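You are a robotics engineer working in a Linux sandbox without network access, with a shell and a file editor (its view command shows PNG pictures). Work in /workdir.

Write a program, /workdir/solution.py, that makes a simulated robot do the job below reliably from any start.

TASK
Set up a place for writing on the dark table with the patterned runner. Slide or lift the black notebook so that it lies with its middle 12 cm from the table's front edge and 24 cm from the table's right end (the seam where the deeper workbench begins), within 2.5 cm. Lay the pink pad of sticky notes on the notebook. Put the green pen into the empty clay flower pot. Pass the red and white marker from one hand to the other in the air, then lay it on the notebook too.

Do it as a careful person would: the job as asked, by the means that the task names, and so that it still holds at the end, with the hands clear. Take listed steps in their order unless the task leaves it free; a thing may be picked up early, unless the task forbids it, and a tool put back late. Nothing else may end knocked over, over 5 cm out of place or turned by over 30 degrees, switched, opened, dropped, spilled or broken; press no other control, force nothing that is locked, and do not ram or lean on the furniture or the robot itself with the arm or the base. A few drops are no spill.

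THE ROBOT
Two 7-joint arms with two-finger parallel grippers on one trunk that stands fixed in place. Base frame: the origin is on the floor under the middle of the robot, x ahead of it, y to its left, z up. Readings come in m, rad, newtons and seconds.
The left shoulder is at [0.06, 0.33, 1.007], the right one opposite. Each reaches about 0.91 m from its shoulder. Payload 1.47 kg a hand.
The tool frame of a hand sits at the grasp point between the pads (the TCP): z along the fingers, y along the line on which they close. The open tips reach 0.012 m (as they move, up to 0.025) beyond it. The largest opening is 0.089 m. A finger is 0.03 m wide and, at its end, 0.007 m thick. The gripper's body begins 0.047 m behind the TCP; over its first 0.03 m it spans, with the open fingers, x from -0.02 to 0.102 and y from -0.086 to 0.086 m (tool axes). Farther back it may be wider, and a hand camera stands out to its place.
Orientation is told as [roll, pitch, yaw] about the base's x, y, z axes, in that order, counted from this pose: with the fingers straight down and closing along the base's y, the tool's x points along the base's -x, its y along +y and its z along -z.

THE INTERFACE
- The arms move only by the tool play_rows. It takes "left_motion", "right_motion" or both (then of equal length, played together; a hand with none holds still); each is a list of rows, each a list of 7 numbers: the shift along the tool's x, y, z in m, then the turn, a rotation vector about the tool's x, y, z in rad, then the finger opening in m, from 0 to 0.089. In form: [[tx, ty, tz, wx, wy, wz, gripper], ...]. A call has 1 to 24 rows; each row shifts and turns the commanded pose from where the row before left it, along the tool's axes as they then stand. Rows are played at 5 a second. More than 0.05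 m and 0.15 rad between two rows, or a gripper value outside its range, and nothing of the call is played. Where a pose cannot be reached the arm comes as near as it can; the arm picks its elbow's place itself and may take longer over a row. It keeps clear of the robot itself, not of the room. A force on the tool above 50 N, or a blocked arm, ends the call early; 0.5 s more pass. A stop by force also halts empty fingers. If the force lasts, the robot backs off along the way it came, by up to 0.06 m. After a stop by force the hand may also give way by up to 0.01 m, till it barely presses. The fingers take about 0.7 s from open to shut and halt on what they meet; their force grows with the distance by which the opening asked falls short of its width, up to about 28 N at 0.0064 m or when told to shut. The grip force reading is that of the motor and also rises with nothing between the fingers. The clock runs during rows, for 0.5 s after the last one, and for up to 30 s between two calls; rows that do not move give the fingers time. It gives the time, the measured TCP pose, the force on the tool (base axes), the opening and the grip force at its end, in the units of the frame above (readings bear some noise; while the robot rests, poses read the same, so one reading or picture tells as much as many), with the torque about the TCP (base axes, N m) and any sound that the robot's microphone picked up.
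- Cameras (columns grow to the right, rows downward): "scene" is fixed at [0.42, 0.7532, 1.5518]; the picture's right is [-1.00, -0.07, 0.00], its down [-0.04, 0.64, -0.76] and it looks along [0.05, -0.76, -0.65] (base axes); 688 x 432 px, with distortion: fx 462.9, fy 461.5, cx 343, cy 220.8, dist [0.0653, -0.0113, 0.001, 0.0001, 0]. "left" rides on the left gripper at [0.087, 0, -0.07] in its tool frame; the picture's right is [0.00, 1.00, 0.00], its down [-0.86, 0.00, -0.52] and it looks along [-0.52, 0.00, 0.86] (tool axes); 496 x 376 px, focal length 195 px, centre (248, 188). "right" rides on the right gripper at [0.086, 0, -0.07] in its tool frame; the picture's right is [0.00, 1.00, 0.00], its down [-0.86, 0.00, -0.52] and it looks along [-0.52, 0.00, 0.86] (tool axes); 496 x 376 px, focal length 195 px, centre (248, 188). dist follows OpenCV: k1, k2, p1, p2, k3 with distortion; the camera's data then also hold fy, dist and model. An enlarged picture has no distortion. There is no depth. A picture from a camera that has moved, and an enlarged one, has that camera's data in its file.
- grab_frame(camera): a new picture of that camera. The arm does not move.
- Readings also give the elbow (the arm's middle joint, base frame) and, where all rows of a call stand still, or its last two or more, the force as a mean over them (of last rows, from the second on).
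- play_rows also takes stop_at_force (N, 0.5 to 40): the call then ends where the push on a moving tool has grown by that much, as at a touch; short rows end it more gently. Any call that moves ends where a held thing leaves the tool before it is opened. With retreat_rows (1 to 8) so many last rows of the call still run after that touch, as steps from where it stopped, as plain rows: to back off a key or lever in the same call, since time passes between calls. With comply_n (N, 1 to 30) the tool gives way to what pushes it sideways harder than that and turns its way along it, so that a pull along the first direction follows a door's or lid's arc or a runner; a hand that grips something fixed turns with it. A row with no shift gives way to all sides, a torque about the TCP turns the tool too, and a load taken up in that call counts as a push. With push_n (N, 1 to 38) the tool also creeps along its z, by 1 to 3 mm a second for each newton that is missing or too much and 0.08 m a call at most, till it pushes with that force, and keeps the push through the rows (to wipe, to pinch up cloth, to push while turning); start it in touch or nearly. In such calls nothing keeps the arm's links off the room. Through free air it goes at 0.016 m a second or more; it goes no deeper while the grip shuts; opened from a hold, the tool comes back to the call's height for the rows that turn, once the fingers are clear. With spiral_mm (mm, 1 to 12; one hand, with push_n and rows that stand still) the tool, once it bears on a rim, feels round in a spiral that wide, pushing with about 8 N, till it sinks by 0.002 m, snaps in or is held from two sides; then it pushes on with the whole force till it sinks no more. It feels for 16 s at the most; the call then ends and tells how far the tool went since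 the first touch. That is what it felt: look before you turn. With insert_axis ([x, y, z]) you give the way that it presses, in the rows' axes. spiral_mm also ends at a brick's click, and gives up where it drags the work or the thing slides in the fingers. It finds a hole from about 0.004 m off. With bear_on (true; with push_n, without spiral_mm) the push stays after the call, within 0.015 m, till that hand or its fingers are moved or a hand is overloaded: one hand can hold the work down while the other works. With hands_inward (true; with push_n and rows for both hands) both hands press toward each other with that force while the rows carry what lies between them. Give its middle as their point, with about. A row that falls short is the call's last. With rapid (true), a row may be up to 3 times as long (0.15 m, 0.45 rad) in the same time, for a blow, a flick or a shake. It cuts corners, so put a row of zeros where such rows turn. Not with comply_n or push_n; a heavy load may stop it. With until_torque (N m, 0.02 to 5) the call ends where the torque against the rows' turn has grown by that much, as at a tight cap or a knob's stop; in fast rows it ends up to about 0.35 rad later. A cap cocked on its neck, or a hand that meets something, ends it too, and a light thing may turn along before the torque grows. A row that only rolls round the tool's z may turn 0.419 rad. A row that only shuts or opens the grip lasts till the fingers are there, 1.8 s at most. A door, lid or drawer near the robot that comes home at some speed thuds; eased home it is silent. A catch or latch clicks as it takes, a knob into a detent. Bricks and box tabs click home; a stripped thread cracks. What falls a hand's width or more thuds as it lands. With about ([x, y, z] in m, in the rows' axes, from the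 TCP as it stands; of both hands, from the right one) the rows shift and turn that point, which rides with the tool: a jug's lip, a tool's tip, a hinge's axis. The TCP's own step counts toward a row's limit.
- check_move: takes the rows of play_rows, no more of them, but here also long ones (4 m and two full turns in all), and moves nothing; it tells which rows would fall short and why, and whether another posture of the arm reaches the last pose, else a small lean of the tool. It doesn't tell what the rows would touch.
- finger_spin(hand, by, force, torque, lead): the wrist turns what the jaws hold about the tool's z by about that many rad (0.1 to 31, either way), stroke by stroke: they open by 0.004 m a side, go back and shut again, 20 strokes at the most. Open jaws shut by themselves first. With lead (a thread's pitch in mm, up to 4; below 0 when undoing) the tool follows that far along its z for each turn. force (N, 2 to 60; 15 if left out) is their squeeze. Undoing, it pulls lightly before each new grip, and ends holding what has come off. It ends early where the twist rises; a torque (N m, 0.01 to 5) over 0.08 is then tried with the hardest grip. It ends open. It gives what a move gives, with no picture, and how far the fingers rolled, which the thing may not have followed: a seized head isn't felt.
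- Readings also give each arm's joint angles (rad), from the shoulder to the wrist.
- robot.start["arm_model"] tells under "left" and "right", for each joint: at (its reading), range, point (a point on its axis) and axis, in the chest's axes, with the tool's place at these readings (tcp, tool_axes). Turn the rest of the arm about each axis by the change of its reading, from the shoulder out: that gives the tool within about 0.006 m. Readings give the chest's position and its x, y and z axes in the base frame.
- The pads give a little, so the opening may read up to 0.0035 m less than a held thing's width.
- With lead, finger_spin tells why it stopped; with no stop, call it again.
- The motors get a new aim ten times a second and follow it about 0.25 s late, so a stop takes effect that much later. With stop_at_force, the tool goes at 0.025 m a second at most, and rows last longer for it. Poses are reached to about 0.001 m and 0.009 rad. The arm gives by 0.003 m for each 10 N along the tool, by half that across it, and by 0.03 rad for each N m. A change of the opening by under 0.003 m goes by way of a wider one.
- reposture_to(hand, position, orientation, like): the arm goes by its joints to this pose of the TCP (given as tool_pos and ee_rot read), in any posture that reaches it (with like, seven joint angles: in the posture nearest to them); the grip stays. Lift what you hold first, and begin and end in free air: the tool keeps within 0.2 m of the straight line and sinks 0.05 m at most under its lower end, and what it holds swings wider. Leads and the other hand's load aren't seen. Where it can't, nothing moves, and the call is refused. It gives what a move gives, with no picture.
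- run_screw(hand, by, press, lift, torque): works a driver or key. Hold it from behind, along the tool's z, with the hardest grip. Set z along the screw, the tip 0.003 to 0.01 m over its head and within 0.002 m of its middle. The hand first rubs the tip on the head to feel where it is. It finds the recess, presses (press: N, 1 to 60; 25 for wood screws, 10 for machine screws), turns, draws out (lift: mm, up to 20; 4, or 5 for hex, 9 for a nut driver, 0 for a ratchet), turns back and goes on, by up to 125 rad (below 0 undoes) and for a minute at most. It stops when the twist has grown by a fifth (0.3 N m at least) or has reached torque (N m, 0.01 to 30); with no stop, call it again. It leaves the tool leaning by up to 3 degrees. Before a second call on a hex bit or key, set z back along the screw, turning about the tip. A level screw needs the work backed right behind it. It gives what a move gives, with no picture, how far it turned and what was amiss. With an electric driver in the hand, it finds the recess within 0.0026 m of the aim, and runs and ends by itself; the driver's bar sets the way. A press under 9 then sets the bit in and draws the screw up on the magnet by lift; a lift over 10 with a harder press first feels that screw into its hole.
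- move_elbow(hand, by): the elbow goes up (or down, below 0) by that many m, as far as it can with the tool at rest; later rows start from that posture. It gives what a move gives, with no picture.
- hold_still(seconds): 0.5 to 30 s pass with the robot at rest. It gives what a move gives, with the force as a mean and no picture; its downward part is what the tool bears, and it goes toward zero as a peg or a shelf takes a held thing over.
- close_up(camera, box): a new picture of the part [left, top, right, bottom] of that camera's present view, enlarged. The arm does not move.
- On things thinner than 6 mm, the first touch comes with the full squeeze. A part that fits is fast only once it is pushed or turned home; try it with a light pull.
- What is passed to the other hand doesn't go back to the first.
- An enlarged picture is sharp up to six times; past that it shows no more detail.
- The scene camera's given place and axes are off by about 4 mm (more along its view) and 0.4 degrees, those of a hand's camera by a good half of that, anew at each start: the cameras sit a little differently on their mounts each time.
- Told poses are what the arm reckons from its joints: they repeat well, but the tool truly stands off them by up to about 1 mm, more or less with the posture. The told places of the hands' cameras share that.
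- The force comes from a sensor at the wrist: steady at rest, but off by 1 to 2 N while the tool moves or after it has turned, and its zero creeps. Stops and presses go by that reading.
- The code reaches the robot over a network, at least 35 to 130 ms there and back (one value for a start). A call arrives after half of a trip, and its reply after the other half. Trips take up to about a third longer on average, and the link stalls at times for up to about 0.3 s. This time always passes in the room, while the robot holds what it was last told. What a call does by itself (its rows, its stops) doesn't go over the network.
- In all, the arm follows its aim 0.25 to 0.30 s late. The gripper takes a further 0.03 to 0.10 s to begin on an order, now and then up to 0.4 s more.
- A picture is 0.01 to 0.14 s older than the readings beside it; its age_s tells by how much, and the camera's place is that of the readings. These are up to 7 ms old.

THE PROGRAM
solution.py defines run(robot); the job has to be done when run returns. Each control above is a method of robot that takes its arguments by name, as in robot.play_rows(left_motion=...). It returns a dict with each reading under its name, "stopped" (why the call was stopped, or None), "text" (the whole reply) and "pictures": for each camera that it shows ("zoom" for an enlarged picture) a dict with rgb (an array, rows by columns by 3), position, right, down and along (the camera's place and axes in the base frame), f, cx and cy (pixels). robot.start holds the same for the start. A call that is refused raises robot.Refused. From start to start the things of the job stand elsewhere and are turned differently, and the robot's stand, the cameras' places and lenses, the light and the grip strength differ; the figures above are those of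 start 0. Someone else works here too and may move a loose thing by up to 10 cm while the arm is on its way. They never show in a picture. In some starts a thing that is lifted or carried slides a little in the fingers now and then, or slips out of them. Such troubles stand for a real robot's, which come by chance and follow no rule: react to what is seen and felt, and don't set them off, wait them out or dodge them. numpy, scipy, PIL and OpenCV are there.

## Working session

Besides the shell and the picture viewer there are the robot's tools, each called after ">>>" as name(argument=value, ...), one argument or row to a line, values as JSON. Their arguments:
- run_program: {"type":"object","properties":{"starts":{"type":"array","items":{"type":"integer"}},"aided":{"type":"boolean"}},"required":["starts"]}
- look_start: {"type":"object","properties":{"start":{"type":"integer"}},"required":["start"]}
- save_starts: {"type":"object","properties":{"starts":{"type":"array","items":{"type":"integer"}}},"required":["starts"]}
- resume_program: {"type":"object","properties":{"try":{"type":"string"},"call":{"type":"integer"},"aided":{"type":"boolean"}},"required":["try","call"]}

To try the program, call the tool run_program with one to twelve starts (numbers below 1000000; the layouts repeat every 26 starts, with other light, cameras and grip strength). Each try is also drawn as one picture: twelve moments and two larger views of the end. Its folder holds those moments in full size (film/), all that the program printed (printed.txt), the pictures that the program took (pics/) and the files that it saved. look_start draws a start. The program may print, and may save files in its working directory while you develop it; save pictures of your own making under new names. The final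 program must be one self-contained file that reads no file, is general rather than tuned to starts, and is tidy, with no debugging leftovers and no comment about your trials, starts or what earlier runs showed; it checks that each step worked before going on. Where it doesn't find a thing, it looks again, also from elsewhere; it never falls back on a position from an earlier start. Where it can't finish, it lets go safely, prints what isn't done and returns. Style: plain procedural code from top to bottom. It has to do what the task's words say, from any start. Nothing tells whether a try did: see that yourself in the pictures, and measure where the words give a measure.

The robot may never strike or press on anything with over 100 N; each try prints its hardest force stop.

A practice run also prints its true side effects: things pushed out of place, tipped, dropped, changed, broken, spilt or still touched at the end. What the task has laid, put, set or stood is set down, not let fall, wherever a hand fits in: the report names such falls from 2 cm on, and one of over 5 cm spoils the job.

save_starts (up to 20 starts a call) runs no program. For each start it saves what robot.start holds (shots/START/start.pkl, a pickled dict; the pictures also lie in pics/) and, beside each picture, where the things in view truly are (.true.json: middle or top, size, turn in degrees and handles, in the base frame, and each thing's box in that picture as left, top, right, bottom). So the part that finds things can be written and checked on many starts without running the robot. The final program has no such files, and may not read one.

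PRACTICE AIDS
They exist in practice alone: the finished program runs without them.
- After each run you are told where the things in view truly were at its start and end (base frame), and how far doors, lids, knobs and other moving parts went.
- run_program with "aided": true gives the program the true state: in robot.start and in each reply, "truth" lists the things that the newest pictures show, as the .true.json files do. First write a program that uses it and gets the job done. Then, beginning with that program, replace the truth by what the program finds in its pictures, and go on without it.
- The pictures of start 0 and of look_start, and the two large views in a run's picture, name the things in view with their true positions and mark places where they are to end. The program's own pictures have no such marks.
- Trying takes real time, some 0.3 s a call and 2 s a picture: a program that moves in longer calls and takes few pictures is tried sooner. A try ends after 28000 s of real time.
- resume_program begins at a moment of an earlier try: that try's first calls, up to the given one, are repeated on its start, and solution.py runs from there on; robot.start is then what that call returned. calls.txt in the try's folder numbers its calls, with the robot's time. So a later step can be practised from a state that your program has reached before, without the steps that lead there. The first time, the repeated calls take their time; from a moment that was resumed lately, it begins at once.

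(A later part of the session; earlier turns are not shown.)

```bash
cd /workdir; cat src/e_look.py; cat src/z_debug.py; cat L ed.py
```

```text
# ----------------------------------------------------------------- looking

# From these poses each hand sees its half of the table from several sides.
STATIONS = {
    "right": [[0.54, -0.2, 1.17, 330, 0, 10], [0.55, -0.27, 1.2, 270, 0, 30],
              [0.46, -0.3, 1.17, 180, 0, 25], [0.56, -0.15, 1.17, 110, 0, 10]],
    "left": [[0.54, 0.2, 1.17, 30, 0, 10], [0.55, 0.22, 1.2, 90, 0, 30],
             [0.46, 0.2, 1.17, 180, 0, 25], [0.56, 0.12, 1.17, 250, 0, 10]],
}
# How high above its foot each thing's pattern lies.
LEVEL = {"notebook": 0.017, "pad": 0.008, "pen": 0.005, "marker": 0.009, "pot": 0.099}


def snap(w, camera):
    picture = w["robot"].grab_frame(camera=camera)["pictures"][camera]
    return remounted(picture, w["mount"][camera])


def hidden(eye, points, poses, openings):
    """Which points the hands at these poses hide from the eye."""
    rays = points - eye
    lengths = np.linalg.norm(rays, axis=1)
    covered = np.zeros(len(points), bool)
    for pose, opening in zip(poses, openings):
        balls = hand_balls(opening)
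        middles = placed(pose, balls[:, :3]) - eye
        ahead = middles @ (rays.T / lengths)
        beside = np.sum(middles ** 2, 1)[:, None] - ahead ** 2
        covered |= ((ahead > 0.03) & (ahead < lengths) & (beside < balls[:, 3:] ** 2)).any(0)
    return covered


def spot(w, picture, name, near=None, in_view=8):
    """Look for a thing on the table or the notebook, near a place or all over, and note it.

    It counts only if `in_view` of its nine points are in the picture and not behind a hand.
    """
    centre = w["corner"] + w["table axes"] @ [0.2, 0.4, 0] if near is None else near
    span = (0.22, 0.52) if near is None else (0.04, 0.04)
    notebook = w["things"].get("notebook") if name in ("pad", "pen", "marker") else None
    feet = [w["corner"][2]]
    if notebook and (near is None or outside(notebook, near) < 0.04):
        feet.append(w["corner"][2] + SIZE["notebook"][2])
    poses = [pose_of(w, hand) for hand in SHOULDER]
    openings = [w["reading"][hand + "_grip_width"] for hand in SHOULDER]
    found = []
    for foot in feet:
        thing = locate(picture, name, np.r_[centre[:2], foot + LEVEL[name]], span)
        if not thing or (len(feet) > 1 and (outside(notebook, thing["middle"]) < 0) != (foot == feet[1])):
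            continue
        points = outline(thing)
        if (pixels_of(picture, points)[2] & ~hidden(picture["position"], points, poses, openings)).sum() >= in_view:
            found.append(dict(thing, foot=foot, picture=picture))
    if found:
        w["things"][name] = max(found, key=lambda thing: thing["score"])
    return bool(found)


def still_there(w, picture, thing):
    """Look again from close by, and return the thing as it is now. Raise if it has been moved."""
    name = thing["name"]
    if spot(w, picture, name, thing["middle"], 4):
        now = w["things"][name]
        if np.linalg.norm(now["middle"] - thing["middle"]) < 0.013 and abs(turn_between(thing, now)) < 10:
            return now
    raise RuntimeError(f"the {name} is no longer where it was")


def turn_between(before, after):
    period = 90 if before["name"] == "pad" else 360
    return (heading(after["along"]) - heading(before["along"]) + period / 2) % period - period / 2


def nearer_hand(point):
    return "left" if point[1] > 0 else "right"


def view_pose(w, hand, points, eyes):
    """A pose from which the hand's camera, at one of the `eyes`, sees all the points."""
    poses, costs = [], []
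    for (number, eye), yaw, roll, pitch in itertools.product(enumerate(eyes), range(0, 360, 20),
                                                             (-20, 0, 20), (-40, -20, 0, 20, 40)):
        pose = pose_with(CAMERA, eye, yaw, roll, pitch)
        x, y, depth = ((points - eye) @ tool_axes(pose) @ CAMERA_AXES).T
        if (abs(x) < 1.05 * depth).all() and (-0.8 * depth < y).all() and (y < 0.1 * depth).all():
            poses.append(pose)
            costs.append(0.3 * number + (abs(roll) + abs(pitch)) / 100)
    return easiest(w, hand, poses, costs, WIDE)


def look_down(w, hand, thing):
    """A picture of a thing's place from above."""
    park(w, OTHER[hand])
    inward = unit((SHOULDER[hand] - thing["middle"]) * [1, 1, 0])
    above = np.r_[thing["middle"][:2], w["corner"][2] + 0.3]
    eyes = [above + pull * inward for pull in (0, 0.05, 0.1, 0.16)]
    w["opening"][hand] = WIDE
    travel(w, hand, view_pose(w, hand, outline(thing), eyes))
    return snap(w, hand)


def look_around(w, picture, name):
    """Bring up to date the places of a thing's neighbours, as far as its picture shows them."""
    for other, thing in list(w["things"].items()):
        if other not in (name, "notebook") and not spot(w, picture, other, thing["middle"]):
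            spot(w, picture, other)


def find(w, name, hand=None):
    """Measure a thing from above. If it is not where it was, search the table for it."""
    for source in ["memory", "scene"] + [(side, pose) for side in STATIONS for pose in STATIONS[side]]:
        if source == "scene":
            for side in SHOULDER:
                park(w, side)
            seen = spot(w, snap(w, "scene"), name)
        elif source != "memory":
            park(w, OTHER[source[0]])
            travel(w, *source)
            seen = spot(w, snap(w, source[0]), name)
        else:
            seen = name in w["things"]
        for _ in range(2):
            if seen:
                thing = w["things"][name]
                picture = look_down(w, hand or nearer_hand(thing["middle"]), thing)
                if spot(w, picture, name, thing["middle"]):
                    look_around(w, picture, name)
                    return w["things"][name]
                del w["things"][name]
                seen = spot(w, picture, name)
    raise RuntimeError(f"the {name} is nowhere to be seen")


def table_corner(pictures):
    """The table's front right corner and axes, from its front edge and the seam."""
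    on_edge = []
    for picture, aside in itertools.product(pictures, (-0.12, 0.12)):
        edge = locate(picture, "front edge", np.array([0.45, picture["position"][1] + aside, TABLE_HEIGHT]), (0.16, 0))
        if edge:
            on_edge.append(edge["middle"])
    if len(on_edge) < 3:
        return None
    x, y, _ = np.array(on_edge).T
    pairs = [[i, j] for i, j in itertools.combinations(range(len(x)), 2) if abs(y[i] - y[j]) > 0.2]
    if not pairs:
        return None
    agreeing = max((abs(np.polyval(np.polyfit(y[pair], x[pair], 1), y) - x) < 0.005 for pair in pairs), key=np.sum)
    slope, offset = np.polyfit(y[agreeing], x[agreeing], 1)
    left = unit(np.array([slope, 1, 0]))
    back = np.cross(left, UP)
    start = np.array([offset, 0, TABLE_HEIGHT])
    seams = [locate(picture, "seam", start + 0.17 * back - 0.4 * left, (0, 0.2))
             for picture in pictures if picture["position"][1] < 0]
    ends = np.array([(seam["middle"] - start) @ left for seam in seams if seam])
    agreeing = max((ends[abs(ends - end) < 0.006] for end in ends), key=len, default=[])
    if len(agreeing) < 2:
        return None
    return start + np.mean(agreeing) * left, np.column_stack([back, left, UP])


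def survey(w):
    """Look over the table, true up the hand cameras, and find the table's corner and the things."""
    pictures = []
    for nudge in ([0, 0, 0], [-0.05, -0.07, -0.02], [0.02, -0.14, -0.04]):
        for hand, stations in STATIONS.items():
            park(w, OTHER[hand])
            w["mount"][hand] = np.zeros(6)
            views = []
            for station in stations:
                travel(w, hand, shifted(station, nudge))
                views.append(snap(w, hand))
            w["mount"][hand] = mount_error(views)
            pictures += [remounted(view, w["mount"][hand]) for view in views]
        table = table_corner(pictures)
        if table:
            break
    else:
        raise RuntimeError("the table's front edge and right end were not found")
    w["corner"], w["table axes"] = table
    park(w, "left")
    for name in SIZE:
        spot(w, w["robot"].start["pictures"]["scene"], name)
        guess = w["things"].pop(name, {}).get("middle")
        if guess is not None:
            pictures.sort(key=lambda picture: np.linalg.norm(picture["position"] - guess))
        if not any(spot(w, picture, name, near) for near in (guess, None) for picture in pictures):
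            find(w, name)




# ======== development only ========
import pickle as _pk, time as _tm, traceback as _tb
_L=open('log.txt','w'); _D={'d':0,'n':0,'T':{},'calls':0}
np.set_printoptions(precision=4,suppress=True,linewidth=250)
def _log(*a):
    _L.write('  '*_D['d']+' '.join(str(x) for x in a)+'\n'); _L.flush()
def _s(x):
    if isinstance(x,dict):
        if 'robot' in x: _D['w']=x; return ''
        if 'rgb' in x: return 'pic%s'%x.get('n')
        return '{'+' '.join(_s(v) for k,v in x.items() if k not in('across','picture'))+'}'
    if isinstance(x,(list,tuple)): return '('+' '.join(_s(v) for v in (x if len(x)<7 else x[-1:]))+')'
    if isinstance(x,np.ndarray):
        if x.ndim>1: return 'arr'
        return '['+' '.join(('%.4f' if i<3 or abs(x).max()<0.1 else '%.0f')%v for i,v in enumerate(x))+']'
    if isinstance(x,(float,np.floating)): return '%.4f'%x
    if callable(x): return ''
    return str(x)
def _wrap(name,one=False):
    f=globals()[name]
    def g(*a,**k):
        head=name+' '+' '.join(_s(x) for x in a)+(' '+str(k) if k else '')
        if not one: _log(head)
        _D['d']+=1
        try: r=f(*a,**k)
        except Exception as e:
            _D['d']-=1; _log('!!',head if one else name,repr(e)[:200]); raise
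        _D['d']-=1
        if one: _log(head,'->',_s(r))
        elif r is not None: _log('  ->',_s(r))
        return r
    globals()[name]=g
_snap=snap
def snap(w,camera):
    p=_snap(w,camera); _D['n']+=1; p['n']=_D['n']
    _pk.dump(dict(p,truth=dict(_D['T']),reading={k:v for k,v in w['reading'].items() if k!='pictures'},held=w['held']),open('p%03d.pkl'%_D['n'],'wb')); _log('snap',camera,_D['n']); return p
for _n in 'travel glide find pick_up lay_down survey draw_notebook stand_pen withdraw pass_marker let_go take_hold park swing set_fingers free_hands'.split(): _wrap(_n)
for _n in 'locate mount_error table_corner choose_grip has_slid'.split(): _wrap(_n,True)
_NM={'black notebook':'notebook','sticky notes':'pad','pen':'pen','marker pen':'marker','clay plant pot':'pot'}
class _R:
    def __init__(s,r): s._r=r; s.start=r.start; s.Refused=r.Refused
    def __getattr__(s,n):
        def f(**k):
            r=getattr(s._r,n)(**k); _D['calls']+=1
            h='left' if 'left_motion' in k or k.get('hand')=='left' else 'right'
            if 'time_s' in r: _log('#%d'%_D['calls'],'t',r['time_s'],r[h+'_tool_pos'],'w',r[h+'_grip_width'],'F',r[h+'_ft_force'],'q',np.round(r[h+'_joint angles'],1).tolist(),(r['stopped'] or '')[:75])
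            elif n=='check_move' and 'short' in r['text']: _log('#%d'%_D['calls'],r['text'][:200])
            for t in r.get('truth',[]):
                if t['name'] in('black notebook','sticky notes','pen','marker pen','clay plant pot') and _D['T'].get(t['name'])!=t:
                    old=_D['T'].get(t['name']); _D['T'][t['name']]=t; k=_NM[t['name']]; note=''
                    hs=[x for x,l in _D['w']['held'].items() if l and l['name']==k]
                    if hs and 'time_s' in r:
                        P=pose_of({'reading':r},hs[0]); e=(np.array(t['centre'])-P[:3])@tool_axes(P)-_D['w']['held'][hs[0]]['middle']
                        note='INHAND %s'%np.round(e*1000).astype(int)
                    elif old and not hs and np.linalg.norm(np.subtract(old['centre'],t['centre']))>0.004: note='MOVED %s turn %d'%(np.round(np.subtract(t['centre'],old['centre'])*1000).astype(int),t['yaw']-old['yaw'])
                    _log('TRUE',k,t['centre'],t['yaw'],t['tilt'],note)
            return r
        return f
_run=run
def run(robot):
    t=_tm.time()
    try: _run(_R(robot))
    except Exception: _log(_tb.format_exc()); raise
    _log('real',_tm.time()-t,'touch',_D['w'].get('touch'))
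#!/bin/sh
sed -n "$2p" /workdir/runs/$1/log.txt | grep -vE '^ *-> False|locate|snap|glide.*arr|^ *park (left|right)$' | sed 's/  */ /g; s/, /,/g; s/0\.\([0-9][0-9][0-9]\)[0-9]/.\1/g; s/stopped in row/stop/; s/ (\(left\|right\) hand)//' | cut -c1-${3:-135}
import re
def sub(f,a,b):
    s=open('/workdir/src/'+f).read()
    assert s.count(a)==1,(f,a,s.count(a))
    open('/workdir/src/'+f,'w').write(s.replace(a,b))
def subfun(f,name,b):
    s=open('/workdir/src/'+f).read()
    m=re.search(r'^def %s\(.*?(?=\n\n\n|\n?\Z)'%name,s,re.S|re.M); assert m,name
    open('/workdir/src/'+f,'w').write(s[:m.start()]+b.strip('\n')+s[m.end():] if b else s[:m.start()]+s[m.end()+3:])
```

```bash
cd /workdir; cat src/f_job.py
```

```text
# ----------------------------------------------------------- taking things

# Where along a thing it may be gripped, the best place first, and how wide the fingers stand before.
GRIPS = {"pad": ([0.0], WIDE), "pen": ([-0.042, 0.04], 0.032), "marker": ([-0.04, 0.04, -0.055, 0.055], 0.038)}


def under(w, thing):
    """The names of what a thing lies on, the table aside."""
    return ("notebook",) if thing["foot"] > w["corner"][2] + 0.005 else ()


def grip_pose(thing, offset, yaw, roll, pitch):
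    """The pose for gripping a lying thing, with the fingertips just over what it lies on."""
    name = thing["name"]
    _, width, height = SIZE[name]
    point = np.r_[(thing["middle"] + offset * thing["along"])[:2], thing["foot"] + height / 2]
    pose = pose_with(tip_length(width) * UP, point, yaw, roll, pitch)
    room = min(lowest_tip(pose, width), lowest_tip(pose, GRIPS[name][1])) - thing["foot"]
    fingers = tool_axes(pose)[:, 2]
    return shifted(pose, fingers * (room - (0.0015 if name == "pad" else 0.0007)) / -fingers[2])


def choose_grip(w, hand, thing, offsets):
    """The best (offset, turn, roll, pitch, opening): upright, roomy, and with bare table under the fingers."""
    name = thing["name"]
    rgb, _ = flat_view(thing["picture"], np.r_[thing["middle"][:2], thing["foot"]], (X, Y), (130, 130), 0.001)
    busy = cues(rgb, 0.001)["busy"]
    turns = range(0, 360, 90 if name == "pad" else 180)
    rolls = {"pad": (-3, 0, 3), "pen": range(-12, 13, 4), "marker": range(-21, 22, 3)}[name]
    grips = list(itertools.product(offsets, turns, rolls, range(-42, 43, 7)))
    poses = [grip_pose(thing, offset, heading(thing["along"]) + turn, *tilt) for offset, turn, *tilt in grips]
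    # The longer end is handier later on if it points away from the hand's camera.
    costs = np.array([(roll / (2 if name == "pad" else 9)) ** 2 + (pitch / 20) ** 2 + 0.3 * offsets.index(offset) ** 2
                      + (offset * toward(turn)[0] > 0) for offset, turn, roll, pitch in grips])
    for opening in (GRIPS[name][1], SIZE[name][1] + 0.008):
        landing = np.array([(x, side * (opening / 2 + y), tip_length(opening)) for side in (-1, 1)
                            for x in np.linspace(-0.018, 0.018, 13) for y in (0.002, 0.005, 0.008, 0.011)])
        cells = np.round((placed(np.array(poses), landing) - thing["middle"]) / 0.001).astype(int) + 130
        clutter = busy[cells[..., 0], cells[..., 1]].mean(1)
        order = ranked(w, hand, poses, costs + 4 * clutter, opening, (name,) + under(w, thing))
        if len(order):
            return grips[order[0]] + (opening,)
    raise RuntimeError(f"the {hand} hand cannot get at the {name}")


def note_load(w, hand, thing):
    """Note how a thing sits between the fingers, in the tool frame."""
    pose = pose_of(w, hand)
    axes = tool_axes(pose)
    along = thing["along"] if thing["name"] != "pad" else toward(pose[3])
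    w["held"][hand] = {"name": thing["name"], "middle": (thing["middle"] - pose[:3]) @ axes * [1, 0, 1],
                       "along": unit(along @ axes * [1, 0, 1]), "across": Y}
    check_hold(w, hand)


def take_hold(w, hand, thing):
    set_fingers(w, hand, max(SIZE[thing["name"]][1] - 0.014, 0.0), 3)
    note_load(w, hand, thing)


def has_slid(w, hand, picture):
    """Note from the other hand's picture how the pen or marker sits now. True if that has changed."""
    load, pose = w["held"][hand], pose_of(w, hand)
    along, closing = (tool_axes(pose) @ load[axis] for axis in ("along", "across"))
    seen = locate(picture, load["name"], placed(pose, load["middle"])[0], (0.03, 0.045),
                  (along, np.cross(closing, along)), in_hand=True)
    if not seen:
        pause(w, hand)
        raise RuntimeError(f"the {load['name']} is not to be seen in the {hand} hand")
    note_load(w, hand, seen)
    return np.linalg.norm(outline(w["held"][hand]) - outline(load), axis=1).max() > 0.012


def free_end(load):
    """The direction, in the tool frame, of the longer end of a held pen or marker."""
    return load["along"] * np.sign(load["along"] @ (load["middle"] - tip_length(SIZE[load["name"]][1]) * UP))


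def level_pitch(load):
    """The pitch of the hand at which its load is level."""
    return np.degrees(np.arctan(load["along"][2] / load["along"][0]))


def pick_up(w, hand, thing, offsets=()):
    """Go to a thing, look again from just over it, grip it and lift it a little."""
    name = thing["name"]
    park(w, OTHER[hand])
    offset, turn, roll, pitch, opening = choose_grip(w, hand, thing, [*offsets, *GRIPS[name][0]])
    pose = unwound(hand, grip_pose(thing, offset, heading(thing["along"]) + turn, roll, pitch))
    over = drawn_in(hand, shifted(pose, 0.045 * UP))
    w["opening"][hand] = WIDE if clearance(w, hand, over, WIDE) > 0.012 else opening
    travel(w, hand, over)
    now = still_there(w, snap(w, hand), thing)
    pose = unwound(hand, grip_pose(now, offset, pose[3] + turn_between(thing, now), roll, pitch))
    w["opening"][hand] = opening
    try:
        glide(w, hand, [shifted(pose, 0.024 * UP)], 0.008)
        if feel(w, hand, pose):
            if pose_of(w, hand)[2] > pose[2] + 0.003:
                raise RuntimeError(f"a finger met something beside the {name}")
            withdraw(w, hand, up=0.001)
        take_hold(w, hand, now)
    except RuntimeError:
        set_fingers(w, hand, opening)
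        glide(w, hand, [over])
        raise
    del w["things"][name]
    from_edge = max(0.08 - (now["middle"] - w["corner"]) @ w["table axes"][:, 0], 0) * w["table axes"][:, 0]
    glide(w, hand, drawn_in(hand, [shifted(pose, 0.012 * UP), shifted(pose, 0.035 * UP + from_edge)]), 0.012)


def let_go(w, hand):
    """Open the fingers slowly and just enough, and return the thing as it is left."""
    load, w["held"][hand] = w["held"][hand], None
    name, pose = load["name"], pose_of(w, hand)
    set_fingers(w, hand, GRIPS[name][1], 5)
    middle = placed(pose, load["middle"])[0]
    return {"name": name, "middle": middle, "foot": middle[2] - SIZE[name][2] / 2,
            "along": toward(heading(tool_axes(pose) @ load["along"]))}


def lay_down(w, hand, places, foot, ignore=()):
    """Lay what the hand holds level at the best of the places (point, direction, cost)."""
    load = w["held"][hand]
    name = load["name"]
    if name == "pad":
        turns, tilts, tolerable = range(0, 360, 90), list(itertools.product((-4, 0, 4), (-10, -5, 0, 5, 10))), 5
    else:
        turns, tilts, tolerable = (0, 180), [(roll, 0) for roll in range(-25, 26, 5)], 15
    poses, costs = [], []
    for (point, direction, cost), turn, (roll, pitch) in itertools.product(places, turns, tilts):
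        middle = np.r_[point[:2], foot + SIZE[name][2] / 2]
        poses.append(unwound(hand, pose_with(load["middle"], middle, direction + turn, roll, level_pitch(load) + pitch)))
        costs.append(cost + abs(poses[-1][3] - pose_of(w, hand)[3]) / 180 + np.hypot(roll, pitch) / tolerable)
    pose = easiest(w, hand, poses, costs, GRIPS[name][1], ignore)
    travel(w, hand, drawn_in(hand, shifted(pose, 0.035 * UP)))
    if not feel(w, hand, shifted(pose, -0.008 * UP), 3):
        raise RuntimeError(f"there is nothing under the {name}")
    if pose_of(w, hand)[2] > pose[2] + 0.005:
        # It has sagged and touches with one end: a firmer push turns it level in the fingers.
        feel(w, hand, pose, 9)
    withdraw(w, hand, up=0.001)
    w["things"][name] = let_go(w, hand)
    withdraw(w, hand, back=0.05)


def free_hands(w):
    """Set down on a free part of the table whatever is still held, and park both hands."""
    for hand in sorted(SHOULDER, key=lambda side: bool(w["held"][side])):
        if w["held"][hand]:
            here = pose_of(w, hand)[:3]
            points = [w["corner"] + w["table axes"] @ [back, left, 0]
                      for back in (0.11, 0.16, 0.25) for left in np.arange(0.1, 0.72 if back < 0.2 else 0.4, 0.05)]
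            lay_down(w, hand, [(point, direction, 3 * np.linalg.norm(point - here) + direction / 180)
                               for point in points for direction in (0, 90)], w["corner"][2])
        park(w, hand)


# ------------------------------------------------------------ the notebook

def notebook_goal(w):
    return w["corner"] + w["table axes"] @ [FROM_FRONT, FROM_END, LEVEL["notebook"]]


def notebook_is_placed(w, within=0.016):
    return np.linalg.norm((find(w, "notebook", "right")["middle"] - notebook_goal(w))[:2]) < within


def notebook_track(w, notebook):
    """Poses of the notebook's middle on the roomiest way to its goal, ending square to the table."""
    start = np.r_[notebook["middle"], heading(notebook["along"]), 0, 0]
    turn = (heading(w["table axes"][:, 0]) - start[3] + 90) % 180 - 90
    end = np.r_[notebook_goal(w), start[3] + turn, 0, 0]
    back = w["table axes"][:, 0]
    others = [thing for name, thing in w["things"].items() if name != "notebook" and not under(w, thing)]
    points = np.vstack([outline(thing) if thing["name"] != "pot" else
                        [thing["middle"] + 0.043 * toward(angle) for angle in range(0, 360, 20)] for thing in others])
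    best = (-np.inf, None)
    for lane, (leave, join) in itertools.product((0.085, 0.07, 0.05, 0.035), ((0.4, 0.7), (0.05, 0.85), (0.05, 1))):
        corners = [start + share * (end - start) for share in (leave, join)]
        corners = [shifted(pose, (lane - (pose[:3] - w["corner"]) @ back) * back) for pose in corners]
        for track in ([start, end], [start] + corners + [end]):
            steps = steps_through(track, 0.01, 3)
            gaps = [outside({"name": "notebook", "middle": pose[:3], "along": toward(pose[3])}, points).min()
                    for pose in steps]
            merit = -np.sum(ramp(np.array(gaps), 0.02, -0.03) ** 2) - 0.002 * len(steps)
            if merit > best[0]:
                best = (merit, np.vstack([start, steps]))
    return best[1]


def draw_notebook(w):
    """Press two fingertips on the cover, clear of its band, and draw it toward its goal."""
    notebook = w["things"]["notebook"]
    track = notebook_track(w, notebook)
    choices = []
    for hand, spread, ahead, aside, turn in itertools.product(SHOULDER, (0.075, 0.015), (0, -0.03),
                                                              np.arange(-0.08, 0.081, 0.02), (0, 180)):
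        poses = np.array([shifted(pose, ahead * toward(pose[3]) + aside * toward(pose[3] + 90)) for pose in track])
        poses += [0, 0, tip_length(spread) + 0.001, turn, 0, 0]
        poses[:, 3] += unwound(hand, poses[0])[3] - poses[0, 3]
        good = in_reach(hand, poses) & (clearance(w, hand, poses, spread, ("notebook", "hand")) > 0.004)
        count = np.argmin(np.r_[good, False])
        merit = count + 200 * spread - 150 * np.hypot(ahead, aside) - 2 * (hand == "left") + (turn == 180)
        if count >= min(len(poses), 6):
            choices.append((merit, hand, spread, poses[:count]))
    if not choices:
        raise RuntimeError("no hand can get at the notebook")
    _, hand, spread, poses = max(choices, key=lambda choice: choice[0])
    park(w, OTHER[hand])
    w["opening"][hand] = spread
    travel(w, hand, drawn_in(hand, shifted(poses[0], 0.035 * UP)))
    try:
        if not feel(w, hand, shifted(poses[0], -0.008 * UP), 3):
            raise RuntimeError("the fingers did not meet the notebook")
        still_there(w, snap(w, hand), notebook)
        w["reading"] = w["robot"].play_rows(**{hand + "_motion": [[0.0] * 6 + [spread]] * 2}, push_n=12)
        poses[:, 2] = pose_of(w, hand)[2]
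        glide(w, hand, poses[1:], 0.012, push_n=12)
        w["things"]["notebook"] = dict(notebook, middle=track[len(poses) - 1][:3])
    finally:
        withdraw(w, hand, up=0.05)


def slide_notebook(w):
    """The notebook lags a little behind the fingers, so it may take more than one stroke."""
    for _ in range(6):
        if notebook_is_placed(w, 0.007):
            return
        draw_notebook(w)


def lay_on_notebook(w, hand, spots):
    """Lay what the hand holds at the best of the spots: (back, left) from the cover's middle, turn and cost."""
    notebook = w["things"]["notebook"]
    along = notebook["along"] * np.sign(notebook["along"][0])
    places = [(notebook["middle"] + back * along + left * np.cross(UP, along), heading(along) + turn, cost)
              for back, left, turn, cost in spots]
    lay_down(w, hand, places, w["corner"][2] + SIZE["notebook"][2], ("notebook",))


def lies_on_notebook(w, name):
    """Whether the notebook's latest picture shows the thing wholly on its cover."""
    notebook = w["things"]["notebook"]
    if not spot(w, notebook["picture"], name, w["things"].get(name, notebook)["middle"]):
        find(w, name)
    thing = w["things"][name]
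    return bool(under(w, thing)) and outside(notebook, outline(thing)).max() < 0.01


# ----------------------------------------------------------------- the pad

def lay_pad(w):
    pad = find(w, "pad")
    hand = nearer_hand(pad["middle"])
    pick_up(w, hand, pad)
    lay_on_notebook(w, hand, [(back, left, turn, abs(turn) / 20 - 10 * back + 20 * abs(left - 0.05))
                              for back in (-0.005, -0.02) for left in (0.05, 0.056, -0.055)
                              for turn in (0, -20, 20, 45)])


def pad_is_laid(w):
    return lies_on_notebook(w, "pad")


# ----------------------------------------------------------------- the pen

def potting_poses(w, hand):
    """Poses with the pen's free end on the pot's floor and over its rim, the hand tipped over."""
    load, pot = w["held"][hand], w["things"]["pot"]
    free = free_end(load)
    end = load["middle"] + free * SIZE["pen"][0] / 2
    floor = np.r_[pot["middle"][:2], pot["foot"] + 0.008]
    from_watcher = unit(floor - SHOULDER[OTHER[hand]])
    poses, costs = [], []
    for yaw, pitch in itertools.product(range(0, 360, 10), range(-100, 101, 4)):
        down = tool_axes(np.array([0, 0, 0, yaw, 0, pitch])) @ free
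        lean = np.degrees(np.arctan2(np.hypot(*down[:2]), -down[2]))
        if 12 < lean < 28:
            poses.append(pose_with(end, floor + 0.018 * unit(down * [1, 1, 0]), yaw, 0, pitch))
            costs.append(abs(pitch) / 40 + abs(toward(yaw) @ from_watcher))
    overs = [shifted(pose, 0.115 * UP) for pose in poses]
    roomy = ranked(w, hand, overs, costs, 0.01)
    order = [number for number in ranked(w, hand, poses, costs, 0.025, ("pen",)) if number in roomy]
    if not order:
        raise RuntimeError("the hand cannot get over the pot")
    return unwound(hand, [poses[order[0]], overs[order[0]]])


def watch_pen(w, hand):
    """Bring the other hand's camera to where it sees the held pen from its side, and the pot."""
    watcher, pose, pot = OTHER[hand], pose_of(w, hand), w["things"]["pot"]
    side = tool_axes(pose)[:, 1]
    side = side * np.sign(side @ (SHOULDER[watcher] - pot["middle"]))
    eyes = [pot["middle"] + away * toward(heading(side) + swerve) + up * UP
            for swerve in (0, -20, 20, -40, 40) for away, up in ((0.22, 0.19), (0.28, 0.24))]
    points = np.r_[outline(pot), placed(pose, outline(w["held"][hand]))]
    w["opening"][watcher] = WIDE
    travel(w, watcher, view_pose(w, watcher, points, eyes))


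def stand_pen(w):
    """Grip the pen near one end, tip the hand over and lower the other end to the pot's floor."""
    if pen_is_in_pot(w):
        return
    pen = find(w, "pen")
    hand = nearer_hand(pen["middle"])
    pick_up(w, hand, pen)
    for _ in range(4):
        pot = w["things"]["pot"]
        pose, over = potting_poses(w, hand)
        travel(w, hand, over)
        watch_pen(w, hand)
        picture = snap(w, OTHER[hand])
        if not spot(w, picture, "pot", pot["middle"], 4) and not spot(w, picture, "pot", None, 4):
            raise RuntimeError("the pot is no longer where it was")
        if has_slid(w, hand, picture) or np.linalg.norm(w["things"]["pot"]["middle"] - pot["middle"]) > 0.01:
            continue
        feel(w, hand, shifted(pose, -0.008 * UP), 3)
        if pose_of(w, hand)[2] < pose[2] + 0.025 and spot(w, snap(w, OTHER[hand]), "pot", pot["middle"], 4):
            break
        glide(w, hand, [over], 0.015)
    else:
        raise RuntimeError("the pen did not go down into the pot")
    withdraw(w, hand, up=0.002)
    let_go(w, hand)
    w["pen in pot"] = True
    withdraw(w, hand, back=0.03, up=0.015)
    withdraw(w, hand, back=0.03, up=0.06)
    park(w, OTHER[hand])


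def pen_is_in_pot(w):
    pot = find(w, "pot")
    rgb, _ = flat_view(pot["picture"], pot["middle"], (X, Y), (50, 50), 0.001)
    mouth = np.hypot(*np.mgrid[-50:51, -50:51]) < 50
    w["pen in pot"] = cues(rgb, 0.001)["green"][mouth].sum() > 60
    return w["pen in pot"]


# -------------------------------------------------------------- the marker

# As they meet, the hands lean in from their own sides.
LEAN = {"left": 50, "right": -50}


def receiving_pose(giver_pose, load, taker):
    """The pose in which the other hand takes the marker's free half."""
    middle, along = placed(giver_pose, load["middle"])[0], tool_axes(giver_pose) @ free_end(load)
    ahead = -along * np.sign(along[0])
    closing = Rotation.from_rotvec(np.radians(LEAN[taker]) * ahead).apply(unit(np.cross(UP, ahead)))
    angles = Rotation.from_matrix(np.column_stack([ahead, closing, np.cross(ahead, closing)])).as_euler("ZXY", True)
    return unwound(taker, pose_with((tip_length(0.018) - 0.01) * UP, middle + 0.024 * along, *angles))


def meeting_poses(w, giver):
    """Where the giver holds the marker out, level and over the notebook, and where the taker waits."""
    taker, load = OTHER[giver], w["held"][giver]
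    plans = []
    for back, left, height, yaw in itertools.product((0.01, 0.05), (0, -0.05, 0.05), (0.1, 0.14, 0.19),
                                                     (165, 180, 195, 210)):
        middle = notebook_goal(w) + w["table axes"] @ [back, left, height]
        give = unwound(giver, pose_with(load["middle"], middle, yaw, LEAN[giver], level_pitch(load)))
        take = receiving_pose(give, load, taker)
        way = np.array([shifted(take, -away * tool_axes(take)[:, 2]) for away in (0.08, 0)])
        if in_reach(giver, give, 2) and in_reach(taker, way, 2).all():
            gap = min(clearance(w, giver, give, 0.04, ("hand",)), clearance(w, taker, way, WIDE, ("hand",)).min())
            cost = 10 * ramp(gap, 0.025, 0) + 10 * height + 3 * abs(left + 0.03) + abs(yaw - 180) / 60
            plans.append((cost, give, way[0]))
    if not plans:
        raise RuntimeError("the hands have no place to meet")
    return min(plans, key=lambda plan: plan[0])[1:]


def pass_marker(w, giver):
    """Hold the marker out, look at it from the other hand, and take it over."""
    taker = OTHER[giver]
    w["opening"][taker] = WIDE
    for _ in range(3):
        give, ready = meeting_poses(w, giver)
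        travel(w, giver, give)
        travel(w, taker, ready)
        if not has_slid(w, giver, snap(w, taker)):
            break
        park(w, taker)
    else:
        raise RuntimeError("the marker keeps sliding in the fingers")
    give, load = pose_of(w, giver), w["held"][giver]
    take = receiving_pose(give, load, taker)
    w["opening"][taker] = 0.05
    try:
        glide(w, taker, [shifted(take, -0.035 * tool_axes(take)[:, 2])], 0.012)
        if feel(w, taker, take, 5) or np.linalg.norm((pose_of(w, taker) - take)[:3]) > 0.004:
            raise RuntimeError("the fingers did not get round the marker")
        take_hold(w, taker, dict(load, middle=placed(give, load["middle"])[0], along=tool_axes(give) @ load["along"]))
    except RuntimeError:
        set_fingers(w, taker, 0.05)
        glide(w, taker, [ready], 0.015)
        raise
    let_go(w, giver)
    withdraw(w, giver, back=0.09)
    check_hold(w, taker)
    w["marker hand"] = taker
    park(w, giver)


def lay_marker(w):
    """Once the marker has been passed, only the hand that took it over picks it up again."""
    marker = find(w, "marker")
    if w["marker hand"] and np.linalg.norm(marker["middle"] - SHOULDER[w["marker hand"]]) < 0.8:
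        pick_up(w, w["marker hand"], marker, [0.0])
    else:
        giver = nearer_hand(marker["middle"] - 0.1 * Y)
        pick_up(w, giver, marker)
        pass_marker(w, giver)
    lay_on_notebook(w, w["marker hand"], [(0, left, turn, abs(turn) / 30 + 20 * abs(left + 0.04))
                                          for left in (-0.025, -0.04, -0.055, 0.04) for turn in (0, -15, 15, -30, 30)])


def marker_is_laid(w):
    return lies_on_notebook(w, "marker")


# ----------------------------------------------------------------- the job

STEPS = [
    ("slide the notebook to its place", slide_notebook, notebook_is_placed),
    ("lay the pad on the notebook", lay_pad, pad_is_laid),
    ("put the pen into the pot", stand_pen, pen_is_in_pot),
    ("pass the marker over and lay it on the notebook", lay_marker, marker_is_laid),
]


def work(w, done):
    """Always do the first step that is not done, and after each look over all that were."""
    tries = [0] * len(STEPS)
    number = 0
    while number < len(STEPS):
        text, action, check = STEPS[number]
        try:
            if any(w["held"].values()):
                free_hands(w)
            if not done[number]:
                action(w)
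                done[number], number = True, 0
            elif check(w):
                number += 1
            else:
                raise RuntimeError("it does not look done")
        except (RuntimeError, w["robot"].Refused) as trouble:
            done[number] = False
            tries[number] += 1
            if tries[number] == 7:
                raise
            print(f"Trying again to {text}: {trouble}")
            number = 0


def leave(w):
    """Lower whatever is still held straight down till it rests, let go, and park the hands."""
    for hand in SHOULDER:
        try:
            if w["held"][hand]:
                pose = pose_of(w, hand)
                feel(w, hand, shifted(pose, (w["corner"][2] - lowest_tip(pose, 0.02)) * UP))
                let_go(w, hand)
                withdraw(w, hand, back=0.03, up=0.05)
            park(w, hand)
        except (RuntimeError, w["robot"].Refused) as trouble:
            print(f"The {hand} hand is not parked: {trouble}")


def run(robot):
    w = {"robot": robot, "reading": robot.start, "things": {}, "pen in pot": False, "marker hand": None,
         "held": {"left": None, "right": None}, "opening": {"left": WIDE, "right": WIDE},
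         "mount": {camera: np.zeros(6) for camera in ("left", "right", "scene")},
         "corner": np.array([0.45, -0.4, TABLE_HEIGHT]), "table axes": np.eye(3)}
    done = [False] * len(STEPS)
    try:
        survey(w)
        work(w, done)
    except (RuntimeError, robot.Refused) as trouble:
        print("Stopping:", trouble)
    leave(w)
    for (text, _, _), is_done in zip(STEPS, done):
        if not is_done:
            print("Not done:", text)
```

```bash
cd /workdir; ls runs; for s in 2 4 7 13 18 24; do echo == $s; grep -nE '!!|MOVED' runs/009_start$s/log.txt | cut -c1-140 | head -30; done
```

```text
003_start0
004_start0
005_start11
005_start2
005_start24
005_start3
005_start4
005_start7
006_start24
007_start0
008_start1
008_start2
008_start3
008_start4
008_start5
008_start6
009_start13
009_start18
009_start2
009_start24
009_start4
009_start7
== 2
129:!! draw_notebook RuntimeError('the notebook is no longer where it was')
161:!! draw_notebook RuntimeError('the notebook is no longer where it was')
193:!! draw_notebook RuntimeError('the notebook is no longer where it was')
225:!! draw_notebook RuntimeError('the notebook is no longer where it was')
257:!! draw_notebook RuntimeError('the notebook is no longer where it was')
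289:!! draw_notebook RuntimeError('the notebook is no longer where it was')
321:!! draw_notebook RuntimeError('the notebook is no longer where it was')
== 4
130:    TRUE notebook [0.552, 0.117, 0.909] 0.0 0 MOVED [ 2 -4  0] turn 0
133:    TRUE notebook [0.561, -0.094, 0.909] 1.0 0 MOVED [   9 -211    0] turn 1
135:    TRUE notebook [0.622, -0.133, 0.909] 1.0 0 MOVED [ 61 -39   0] turn 0
176:!! draw_notebook RuntimeError('the notebook is no longer where it was')
209:!! draw_notebook RuntimeError('the notebook is no longer where it was')
242:!! draw_notebook RuntimeError('the notebook is no longer where it was')
275:!! draw_notebook RuntimeError('the notebook is no longer where it was')
308:!! draw_notebook RuntimeError('the notebook is no longer where it was')
341:!! draw_notebook RuntimeError('the notebook is no longer where it was')
375:!! draw_notebook RuntimeError('the notebook is no longer where it was')
== 7
128:    TRUE notebook [0.453, -0.136, 0.909] 1.0 0 MOVED [   3 -207    0] turn 1
130:    TRUE notebook [0.52, -0.179, 0.909] 1.0 0 MOVED [ 67 -43   0] turn 0
173:!! draw_notebook RuntimeError('the notebook is no longer where it was')
207:    TRUE notebook [0.522, -0.195, 0.909] 0.0 0 MOVED [  2 -16   0] turn -1
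250:!! draw_notebook RuntimeError('the notebook is no longer where it was')
285:!! draw_notebook RuntimeError('the notebook is no longer where it was')
374:    !! glide RuntimeError('the pad is not in the left hand')
375:  !! travel RuntimeError('the pad is not in the left hand')
376:!! lay_down RuntimeError('the pad is not in the left hand')
432:  !! choose_grip  right {pad [0.5357 -0.0707 0.9080] [0.9914 0.1305 0.0000] 0.9678 0.9000} (0.0000) RuntimeError('the right hand cannot 
433:!! pick_up RuntimeError('the right hand cannot get at the pad')
472:  !! choose_grip  right {pad [0.5357 -0.0715 0.9080] [0.9914 0.1305 0.0000] 0.9642 0.9000} (0.0000) RuntimeError('the right hand cannot 
473:!! pick_up RuntimeError('the right hand cannot get at the pad')
511:  !! choose_grip  right {pad [0.5357 -0.0715 0.9080] [0.9914 0.1305 0.0000] 0.9647 0.9000} (0.0000) RuntimeError('the right hand cannot 
512:!! pick_up RuntimeError('the right hand cannot get at the pad')
551:  !! choose_grip  right {pad [0.5357 -0.0715 0.9080] [0.9914 0.1305 0.0000] 0.9661 0.9000} (0.0000) RuntimeError('the right hand cannot 
552:!! pick_up RuntimeError('the right hand cannot get at the pad')
591:  !! choose_grip  right {pad [0.5357 -0.0715 0.9080] [0.9914 0.1305 0.0000] 0.9658 0.9000} (0.0000) RuntimeError('the right hand cannot 
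592:!! pick_up RuntimeError('the right hand cannot get at the pad')
631:  !! choose_grip  right {pad [0.5357 -0.0715 0.9080] [0.9914 0.1305 0.0000] 0.9661 0.9000} (0.0000) RuntimeError('the right hand cannot 
632:!! pick_up RuntimeError('the right hand cannot get at the pad')
== 13
231:    TRUE notebook [0.574, -0.079, 0.909] 1.0 0 MOVED [  24 -200    0] turn 1
233:    TRUE notebook [0.599, -0.108, 0.909] 0.0 0 MOVED [ 25 -29   0] turn -1
273:    TRUE notebook [0.619, -0.143, 0.909] 0.0 0 MOVED [ 20 -35   0] turn 0
463:  !! choose_grip  right {pad [0.9205 -0.3447 0.9080] [1.0000 0.0000 0.0000] 0.5689 0.9000} (0.0000) RuntimeError('the right hand cannot 
464:!! pick_up RuntimeError('the right hand cannot get at the pad')
502:  !! choose_grip  right {pad [0.9205 -0.3447 0.9080] [1.0000 0.0000 0.0000] 0.5630 0.9000} (0.0000) RuntimeError('the right hand cannot 
503:!! pick_up RuntimeError('the right hand cannot get at the pad')
727:    TRUE pen [0.709, 0.054, 0.966] 114.0 89 MOVED [ 0 -7 -9] turn -6
== 18
225:!! draw_notebook RuntimeError('the notebook is no longer where it was')
254:!! draw_notebook RuntimeError('the notebook is no longer where it was')
283:!! draw_notebook RuntimeError('the notebook is no longer where it was')
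312:!! draw_notebook RuntimeError('the notebook is no longer where it was')
341:!! draw_notebook RuntimeError('the notebook is no longer where it was')
370:!! draw_notebook RuntimeError('the notebook is no longer where it was')
399:!! draw_notebook RuntimeError('the notebook is no longer where it was')
== 24
135:    TRUE notebook [0.577, -0.073, 0.909] 1.0 0 MOVED [  27 -194    0] turn 1
137:    TRUE notebook [0.622, -0.124, 0.909] 1.0 0 MOVED [ 45 -51   0] turn 0
179:    TRUE notebook [0.621, -0.143, 0.909] 0.0 0 MOVED [ -1 -19   0] turn -1
222:!! draw_notebook RuntimeError('the notebook is no longer where it was')
548:    TRUE pen [0.746, 0.029, 0.974] 120.0 69 MOVED [  3  -5 -27] turn 0
707:      TRUE marker [0.62, -0.185, 0.929] -165.0 90 MOVED [ 0 -3 -6] turn 1
```

```bash
cd /workdir; cat t7.py; cat mock.py; ls runs/009_start2 | head -20
```

```text
# detector on pictures of runs, near the truth; only views that spot() would accept
import sys,pickle,glob,time
exec(''.join(open('src/'+f).read() for f in('a_head.py','b_see.py','c_plan.py','d_move.py','e_look.py')))
N={'notebook':('black notebook',.008,360),'pad':('sticky notes',.003,90),'pen':('pen',0,360),'marker':('marker pen',0,360),'pot':('clay plant pot',.049,1)}
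TH={k:v[1] for k,v in SEARCH.items()}
for k in SEARCH: SEARCH[k]=(SEARCH[k][0],-9)
for k in sys.argv[1].split(','):
  o,dz,m=N[k]
  for d in sys.argv[2:]:
    out=[];S=[];E=[];seen=set()
    for f in sorted(glob.glob(d+'/p[0-9]*.pkl'))[8:]:
        p=pickle.load(open(f,'rb'))
        if o not in p['truth'] or 'dist' in p: continue
        T=p['truth'][o]; c=np.array(T['centre'])+[0,0,dz]
        key=tuple(np.round(np.r_[p['position'],c],2))
        if key in seen or (k!='pot' and c[2]>0.935): continue
        seen.add(key)
        pts=outline({'name':k,'middle':c,'along':toward(T['yaw'])})
        if (pixels_of(p,pts)[2]&~hidden(p['position'],pts,[pose_of(p,h) for h in SHOULDER],[p['reading'][h+'_grip_width'] for h in SHOULDER])).sum()<8: continue
        r=locate(p,k,c+[0.011,-0.007,0],(0.04,0.04)); e=np.linalg.norm(r['middle']-c)*1000; a=(heading(r['along'])-T['yaw']+m/2)%m-m/2
        S.append(r['score']);E.append(e)
        if e>5 or abs(a)>5 or r['score']<TH[k]+0.05: out.append('%s:%.2f/%.0f/%.0f@%.2f'%(f[-6:-4],r['score'],e,a,np.linalg.norm((p['position']-c)[:2])))
    if S: print(k,d[5:],len(S),'med %.2f %.1f'%(np.median(S),np.median(E)),' '.join(out))
# kinematic mock: tests the planning only
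import sys,json,pickle,io,contextlib,time
exec(''.join(open('src/'+f).read() for f in('a_head.py','b_see.py','c_plan.py','d_move.py','e_look.py','f_job.py')))
NM={'notebook':'black notebook','pad':'sticky notes','pen':'pen','marker':'marker pen','pot':'clay plant pot'}
class Mock:
    class Refused(Exception): pass
    def __init__(s,n,rng):
        T={}
        for c in ('scene','left','right'):
            for t in json.load(open(f'shots/{n%26}/pics/000_{c}.true.json'))['things']: T[t['name']]=t
        s.T={k:{'name':k,'middle':np.array(T[o]['centre']),'along':toward(T[o]['yaw'])} for k,o in NM.items()}
        s.corner=np.r_[s.T['notebook']['middle'][:2]-[.05,.511],.9]; s.note=[]; s.rng=rng; s.wild=n>=26
        if s.wild:
            k=list(NM)[rng.integers(5)]; t=s.T[k]
            for _ in range(200):
                u=dict(t,middle=t['middle']+rng.uniform(.04,.1)*toward(rng.uniform(0,360)))
                def dense(a): 
                    if a['name']=='pot': return np.array([a['middle']+.05*toward(q) for q in range(0,360,20)])
                    o=outline(a); return np.vstack([np.linspace(o[i],o[j],12) for i,j in((0,2),(2,8),(8,6),(6,0))])
                P=dense(u)-s.corner; c=u['middle']-s.corner
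                if c[0]>.04 and P[:,0].max()<.36 and P[:,1].min()>-.05 and P[:,1].max()<.82 and not((P[:,0]>.23)&(P[:,1]>.62)).any() and all(outside(o,dense(u)).min()>.01 and outside(u,dense(o)).min()>.01 for q,o in s.T.items() if q!=k):
                    s.T[k]=u; s.note.append('%s@%.2f,%.2f'%(k,*c[:2])); break
        s.P={h:np.array(PARKED[h][:3],float) for h in SHOULDER}; s.R={h:tool_axes(np.array(PARKED[h],float)) for h in SHOULDER}
        s.g={h:WIDE for h in SHOULDER}; s.held={h:None for h in SHOULDER}; s.start=s.read(); s.rows=0
    def read(s,stop=None):
        r={'stopped':stop,'text':''}
        for h in SHOULDER:
            r[h+'_tool_pos']=s.P[h].copy(); r[h+'_ee_rot']=Rotation.from_matrix(s.R[h]@FINGERS_DOWN).as_euler('xyz'); r[h+'_grip_width']=s.g[h]; r[h+'_joint angles']=[0]*7
        return r
    def hold_still(s,**k): return s.read()
    def check_move(s,**k): return {'text':''}
    def floor(s,p,but=None):
        if but!='pot' and outside(s.T['pot'],p)<0: return .908
        return .918 if outside(s.T['notebook'],p)<0 else .9
    def play_rows(s,stop_at_force=None,push_n=None,**k):
        (h,rows),=k.items(); h=h[:-7]; assert 1<=len(rows)<=24
        for r in rows:
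            r=np.array(r); assert np.linalg.norm(r[:3])<=.05 and np.linalg.norm(r[3:6])<=.15 and 0<=r[6]<=.089,r
            P,R=s.P[h],s.R[h]; s.P[h]=P+R@r[:3]; s.R[h]=R@Rotation.from_rotvec(r[3:6]).as_matrix(); D=s.R[h]@R.T
            names=[s.held[h]] if s.held[h] else ['notebook']+[q for q in('pad','marker') if s.T[q]['middle'][2]>.92] if push_n else []
            for q in names: t=s.T[q]; t['middle']=s.P[h]+D@(t['middle']-P); t['along']=D@t['along']
            q=s.held[h]; tip=s.P[h]+s.R[h][:,2]*tip_length(s.g[h])
            if q and r[6]>SIZE[q][1]+.002:
                s.held[h]=None; t=s.T[q]; pose=pose_of({'reading':s.read()},h); s.note.append('-%s%s(%d,%d,%d)'%(h[0],q[:3],*pose[3:]))
                if q not in s.held.values() and s.floor(t['middle'])!=.908: t['middle'][2]=s.floor(t['middle'])+SIZE[q][2]/2; t['along']=toward(heading(t['along']))
            elif not q:
                for q in('pad','pen','marker'):
                    t=s.T[q]; d=tip-t['middle']; a=d@t['along']
                    if r[6]<SIZE[q][1]<s.g[h] and abs(a)<.07 and np.linalg.norm(d-a*t['along'])<.014:
                        s.held[h]=q; pose=pose_of({'reading':s.read()},h); s.note.append('+%s%s(%d,%d,%d)'%(h[0],q[:3],*pose[3:]))
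                        if s.wild and q!='pad' and s.rng.random()<.3 and t['middle'][2]<.93 and (q=='pen' or h=='right'):
                            D=Rotation.from_rotvec(s.R[h][:,1]*.45*np.sign(np.cross(s.R[h][:,1],d)[2])).as_matrix(); t['middle']=tip-D@d; t['along']=D@t['along']; s.note.append('sag')
            q=s.held[h]; s.g[h]=max(r[6],SIZE[q][1]) if q else r[6]
            if stop_at_force:
                if tip[2]<s.floor(tip)-.0005: s.P[h][2]+=s.floor(tip)-tip[2]; return s.read('force')
                if q:
                    t=s.T[q]; e=t['middle']-t['along']*np.sign(t['along'][2])*SIZE[q][0]/2
                    if e[2]-SIZE[q][2]/2<s.floor(t['middle']): return s.read('force')
            s.rows+=1
        return s.read()
def snap(w,camera):
    if camera=='scene': return dict(SC,M=w['robot'])
    M=w['robot']; A=M.R[camera]@CAMERA_AXES
    return {'rgb':np.zeros((376,496,3),np.uint8),'position':M.P[camera]+M.R[camera]@CAMERA,'right':A[:,0],'down':A[:,1],'along':A[:,2],'f':195,'cx':248,'cy':188,'M':M}
SC=pickle.load(open('shots/0/start.pkl','rb'))['pictures']['scene']
def locate(picture,name,centre,span,axes=(X,Y),in_hand=False):
    t=picture['M'].T[name]; d=np.array(axes)@(t['middle']-centre)
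    if (abs(d)>np.array(span)+.007).any() or (not in_hand and abs(t['along'][2])>.3): return None
    return {'name':name,'middle':centre+d@np.array(axes),'along':t['along'].copy(),'score':.9}
def survey(w):
    M=w['robot']; w['corner']=M.corner
    w['things']={k:dict(t,middle=np.r_[t['middle'][:2],.9+LEVEL[k]],foot=.9) for k,t in M.T.items()}
def pen_is_in_pot(w):
    find(w,'pot'); M=w['robot']; w['pen in pot']=outside(M.T['pot'],M.T['pen']['middle'])<0; return w['pen in pot']
STEPS[2]=(STEPS[2][0],STEPS[2][1],pen_is_in_pot)
_travel=travel
def travel(w,hand,goal):
    try: _travel(w,hand,goal)
    except RuntimeError as e:
        f=lambda p:'(%.2f,%.2f,%.2f,%d,%d,%d)'%tuple(p)
        raise RuntimeError('%s %s %s'%(str(e)[4:9]+' noway',f(pose_of(w,hand)),f(unwound(hand,goal))))
def one(n):
    M=Mock(n,np.random.default_rng(n)); f=io.StringIO()
    with contextlib.redirect_stdout(f): run(M)
    L=[l.replace('Trying again to ','')[:12]+':'+l.split(':')[-1] for l in f.getvalue().split('\n') if l and not l.startswith('Not done')]
    return n,M.rows,' '.join(M.note[:12]),list(dict.fromkeys(L))
if __name__=='__main__':
    from multiprocessing import Pool
    with Pool(2) as p:
        for n,rows,note,L in p.imap(one,eval(sys.argv[1])):
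            if L or len(sys.argv)>2: print(n,rows,note,*L,flush=True)
calls.txt
film
film.png
log.txt
p001.pkl
p002.pkl
p003.pkl
p004.pkl
p005.pkl
p006.pkl
p007.pkl
p008.pkl
p009.pkl
p010.pkl
p011.pkl
p012.pkl
p013.pkl
p014.pkl
p015.pkl
p016.pkl
```

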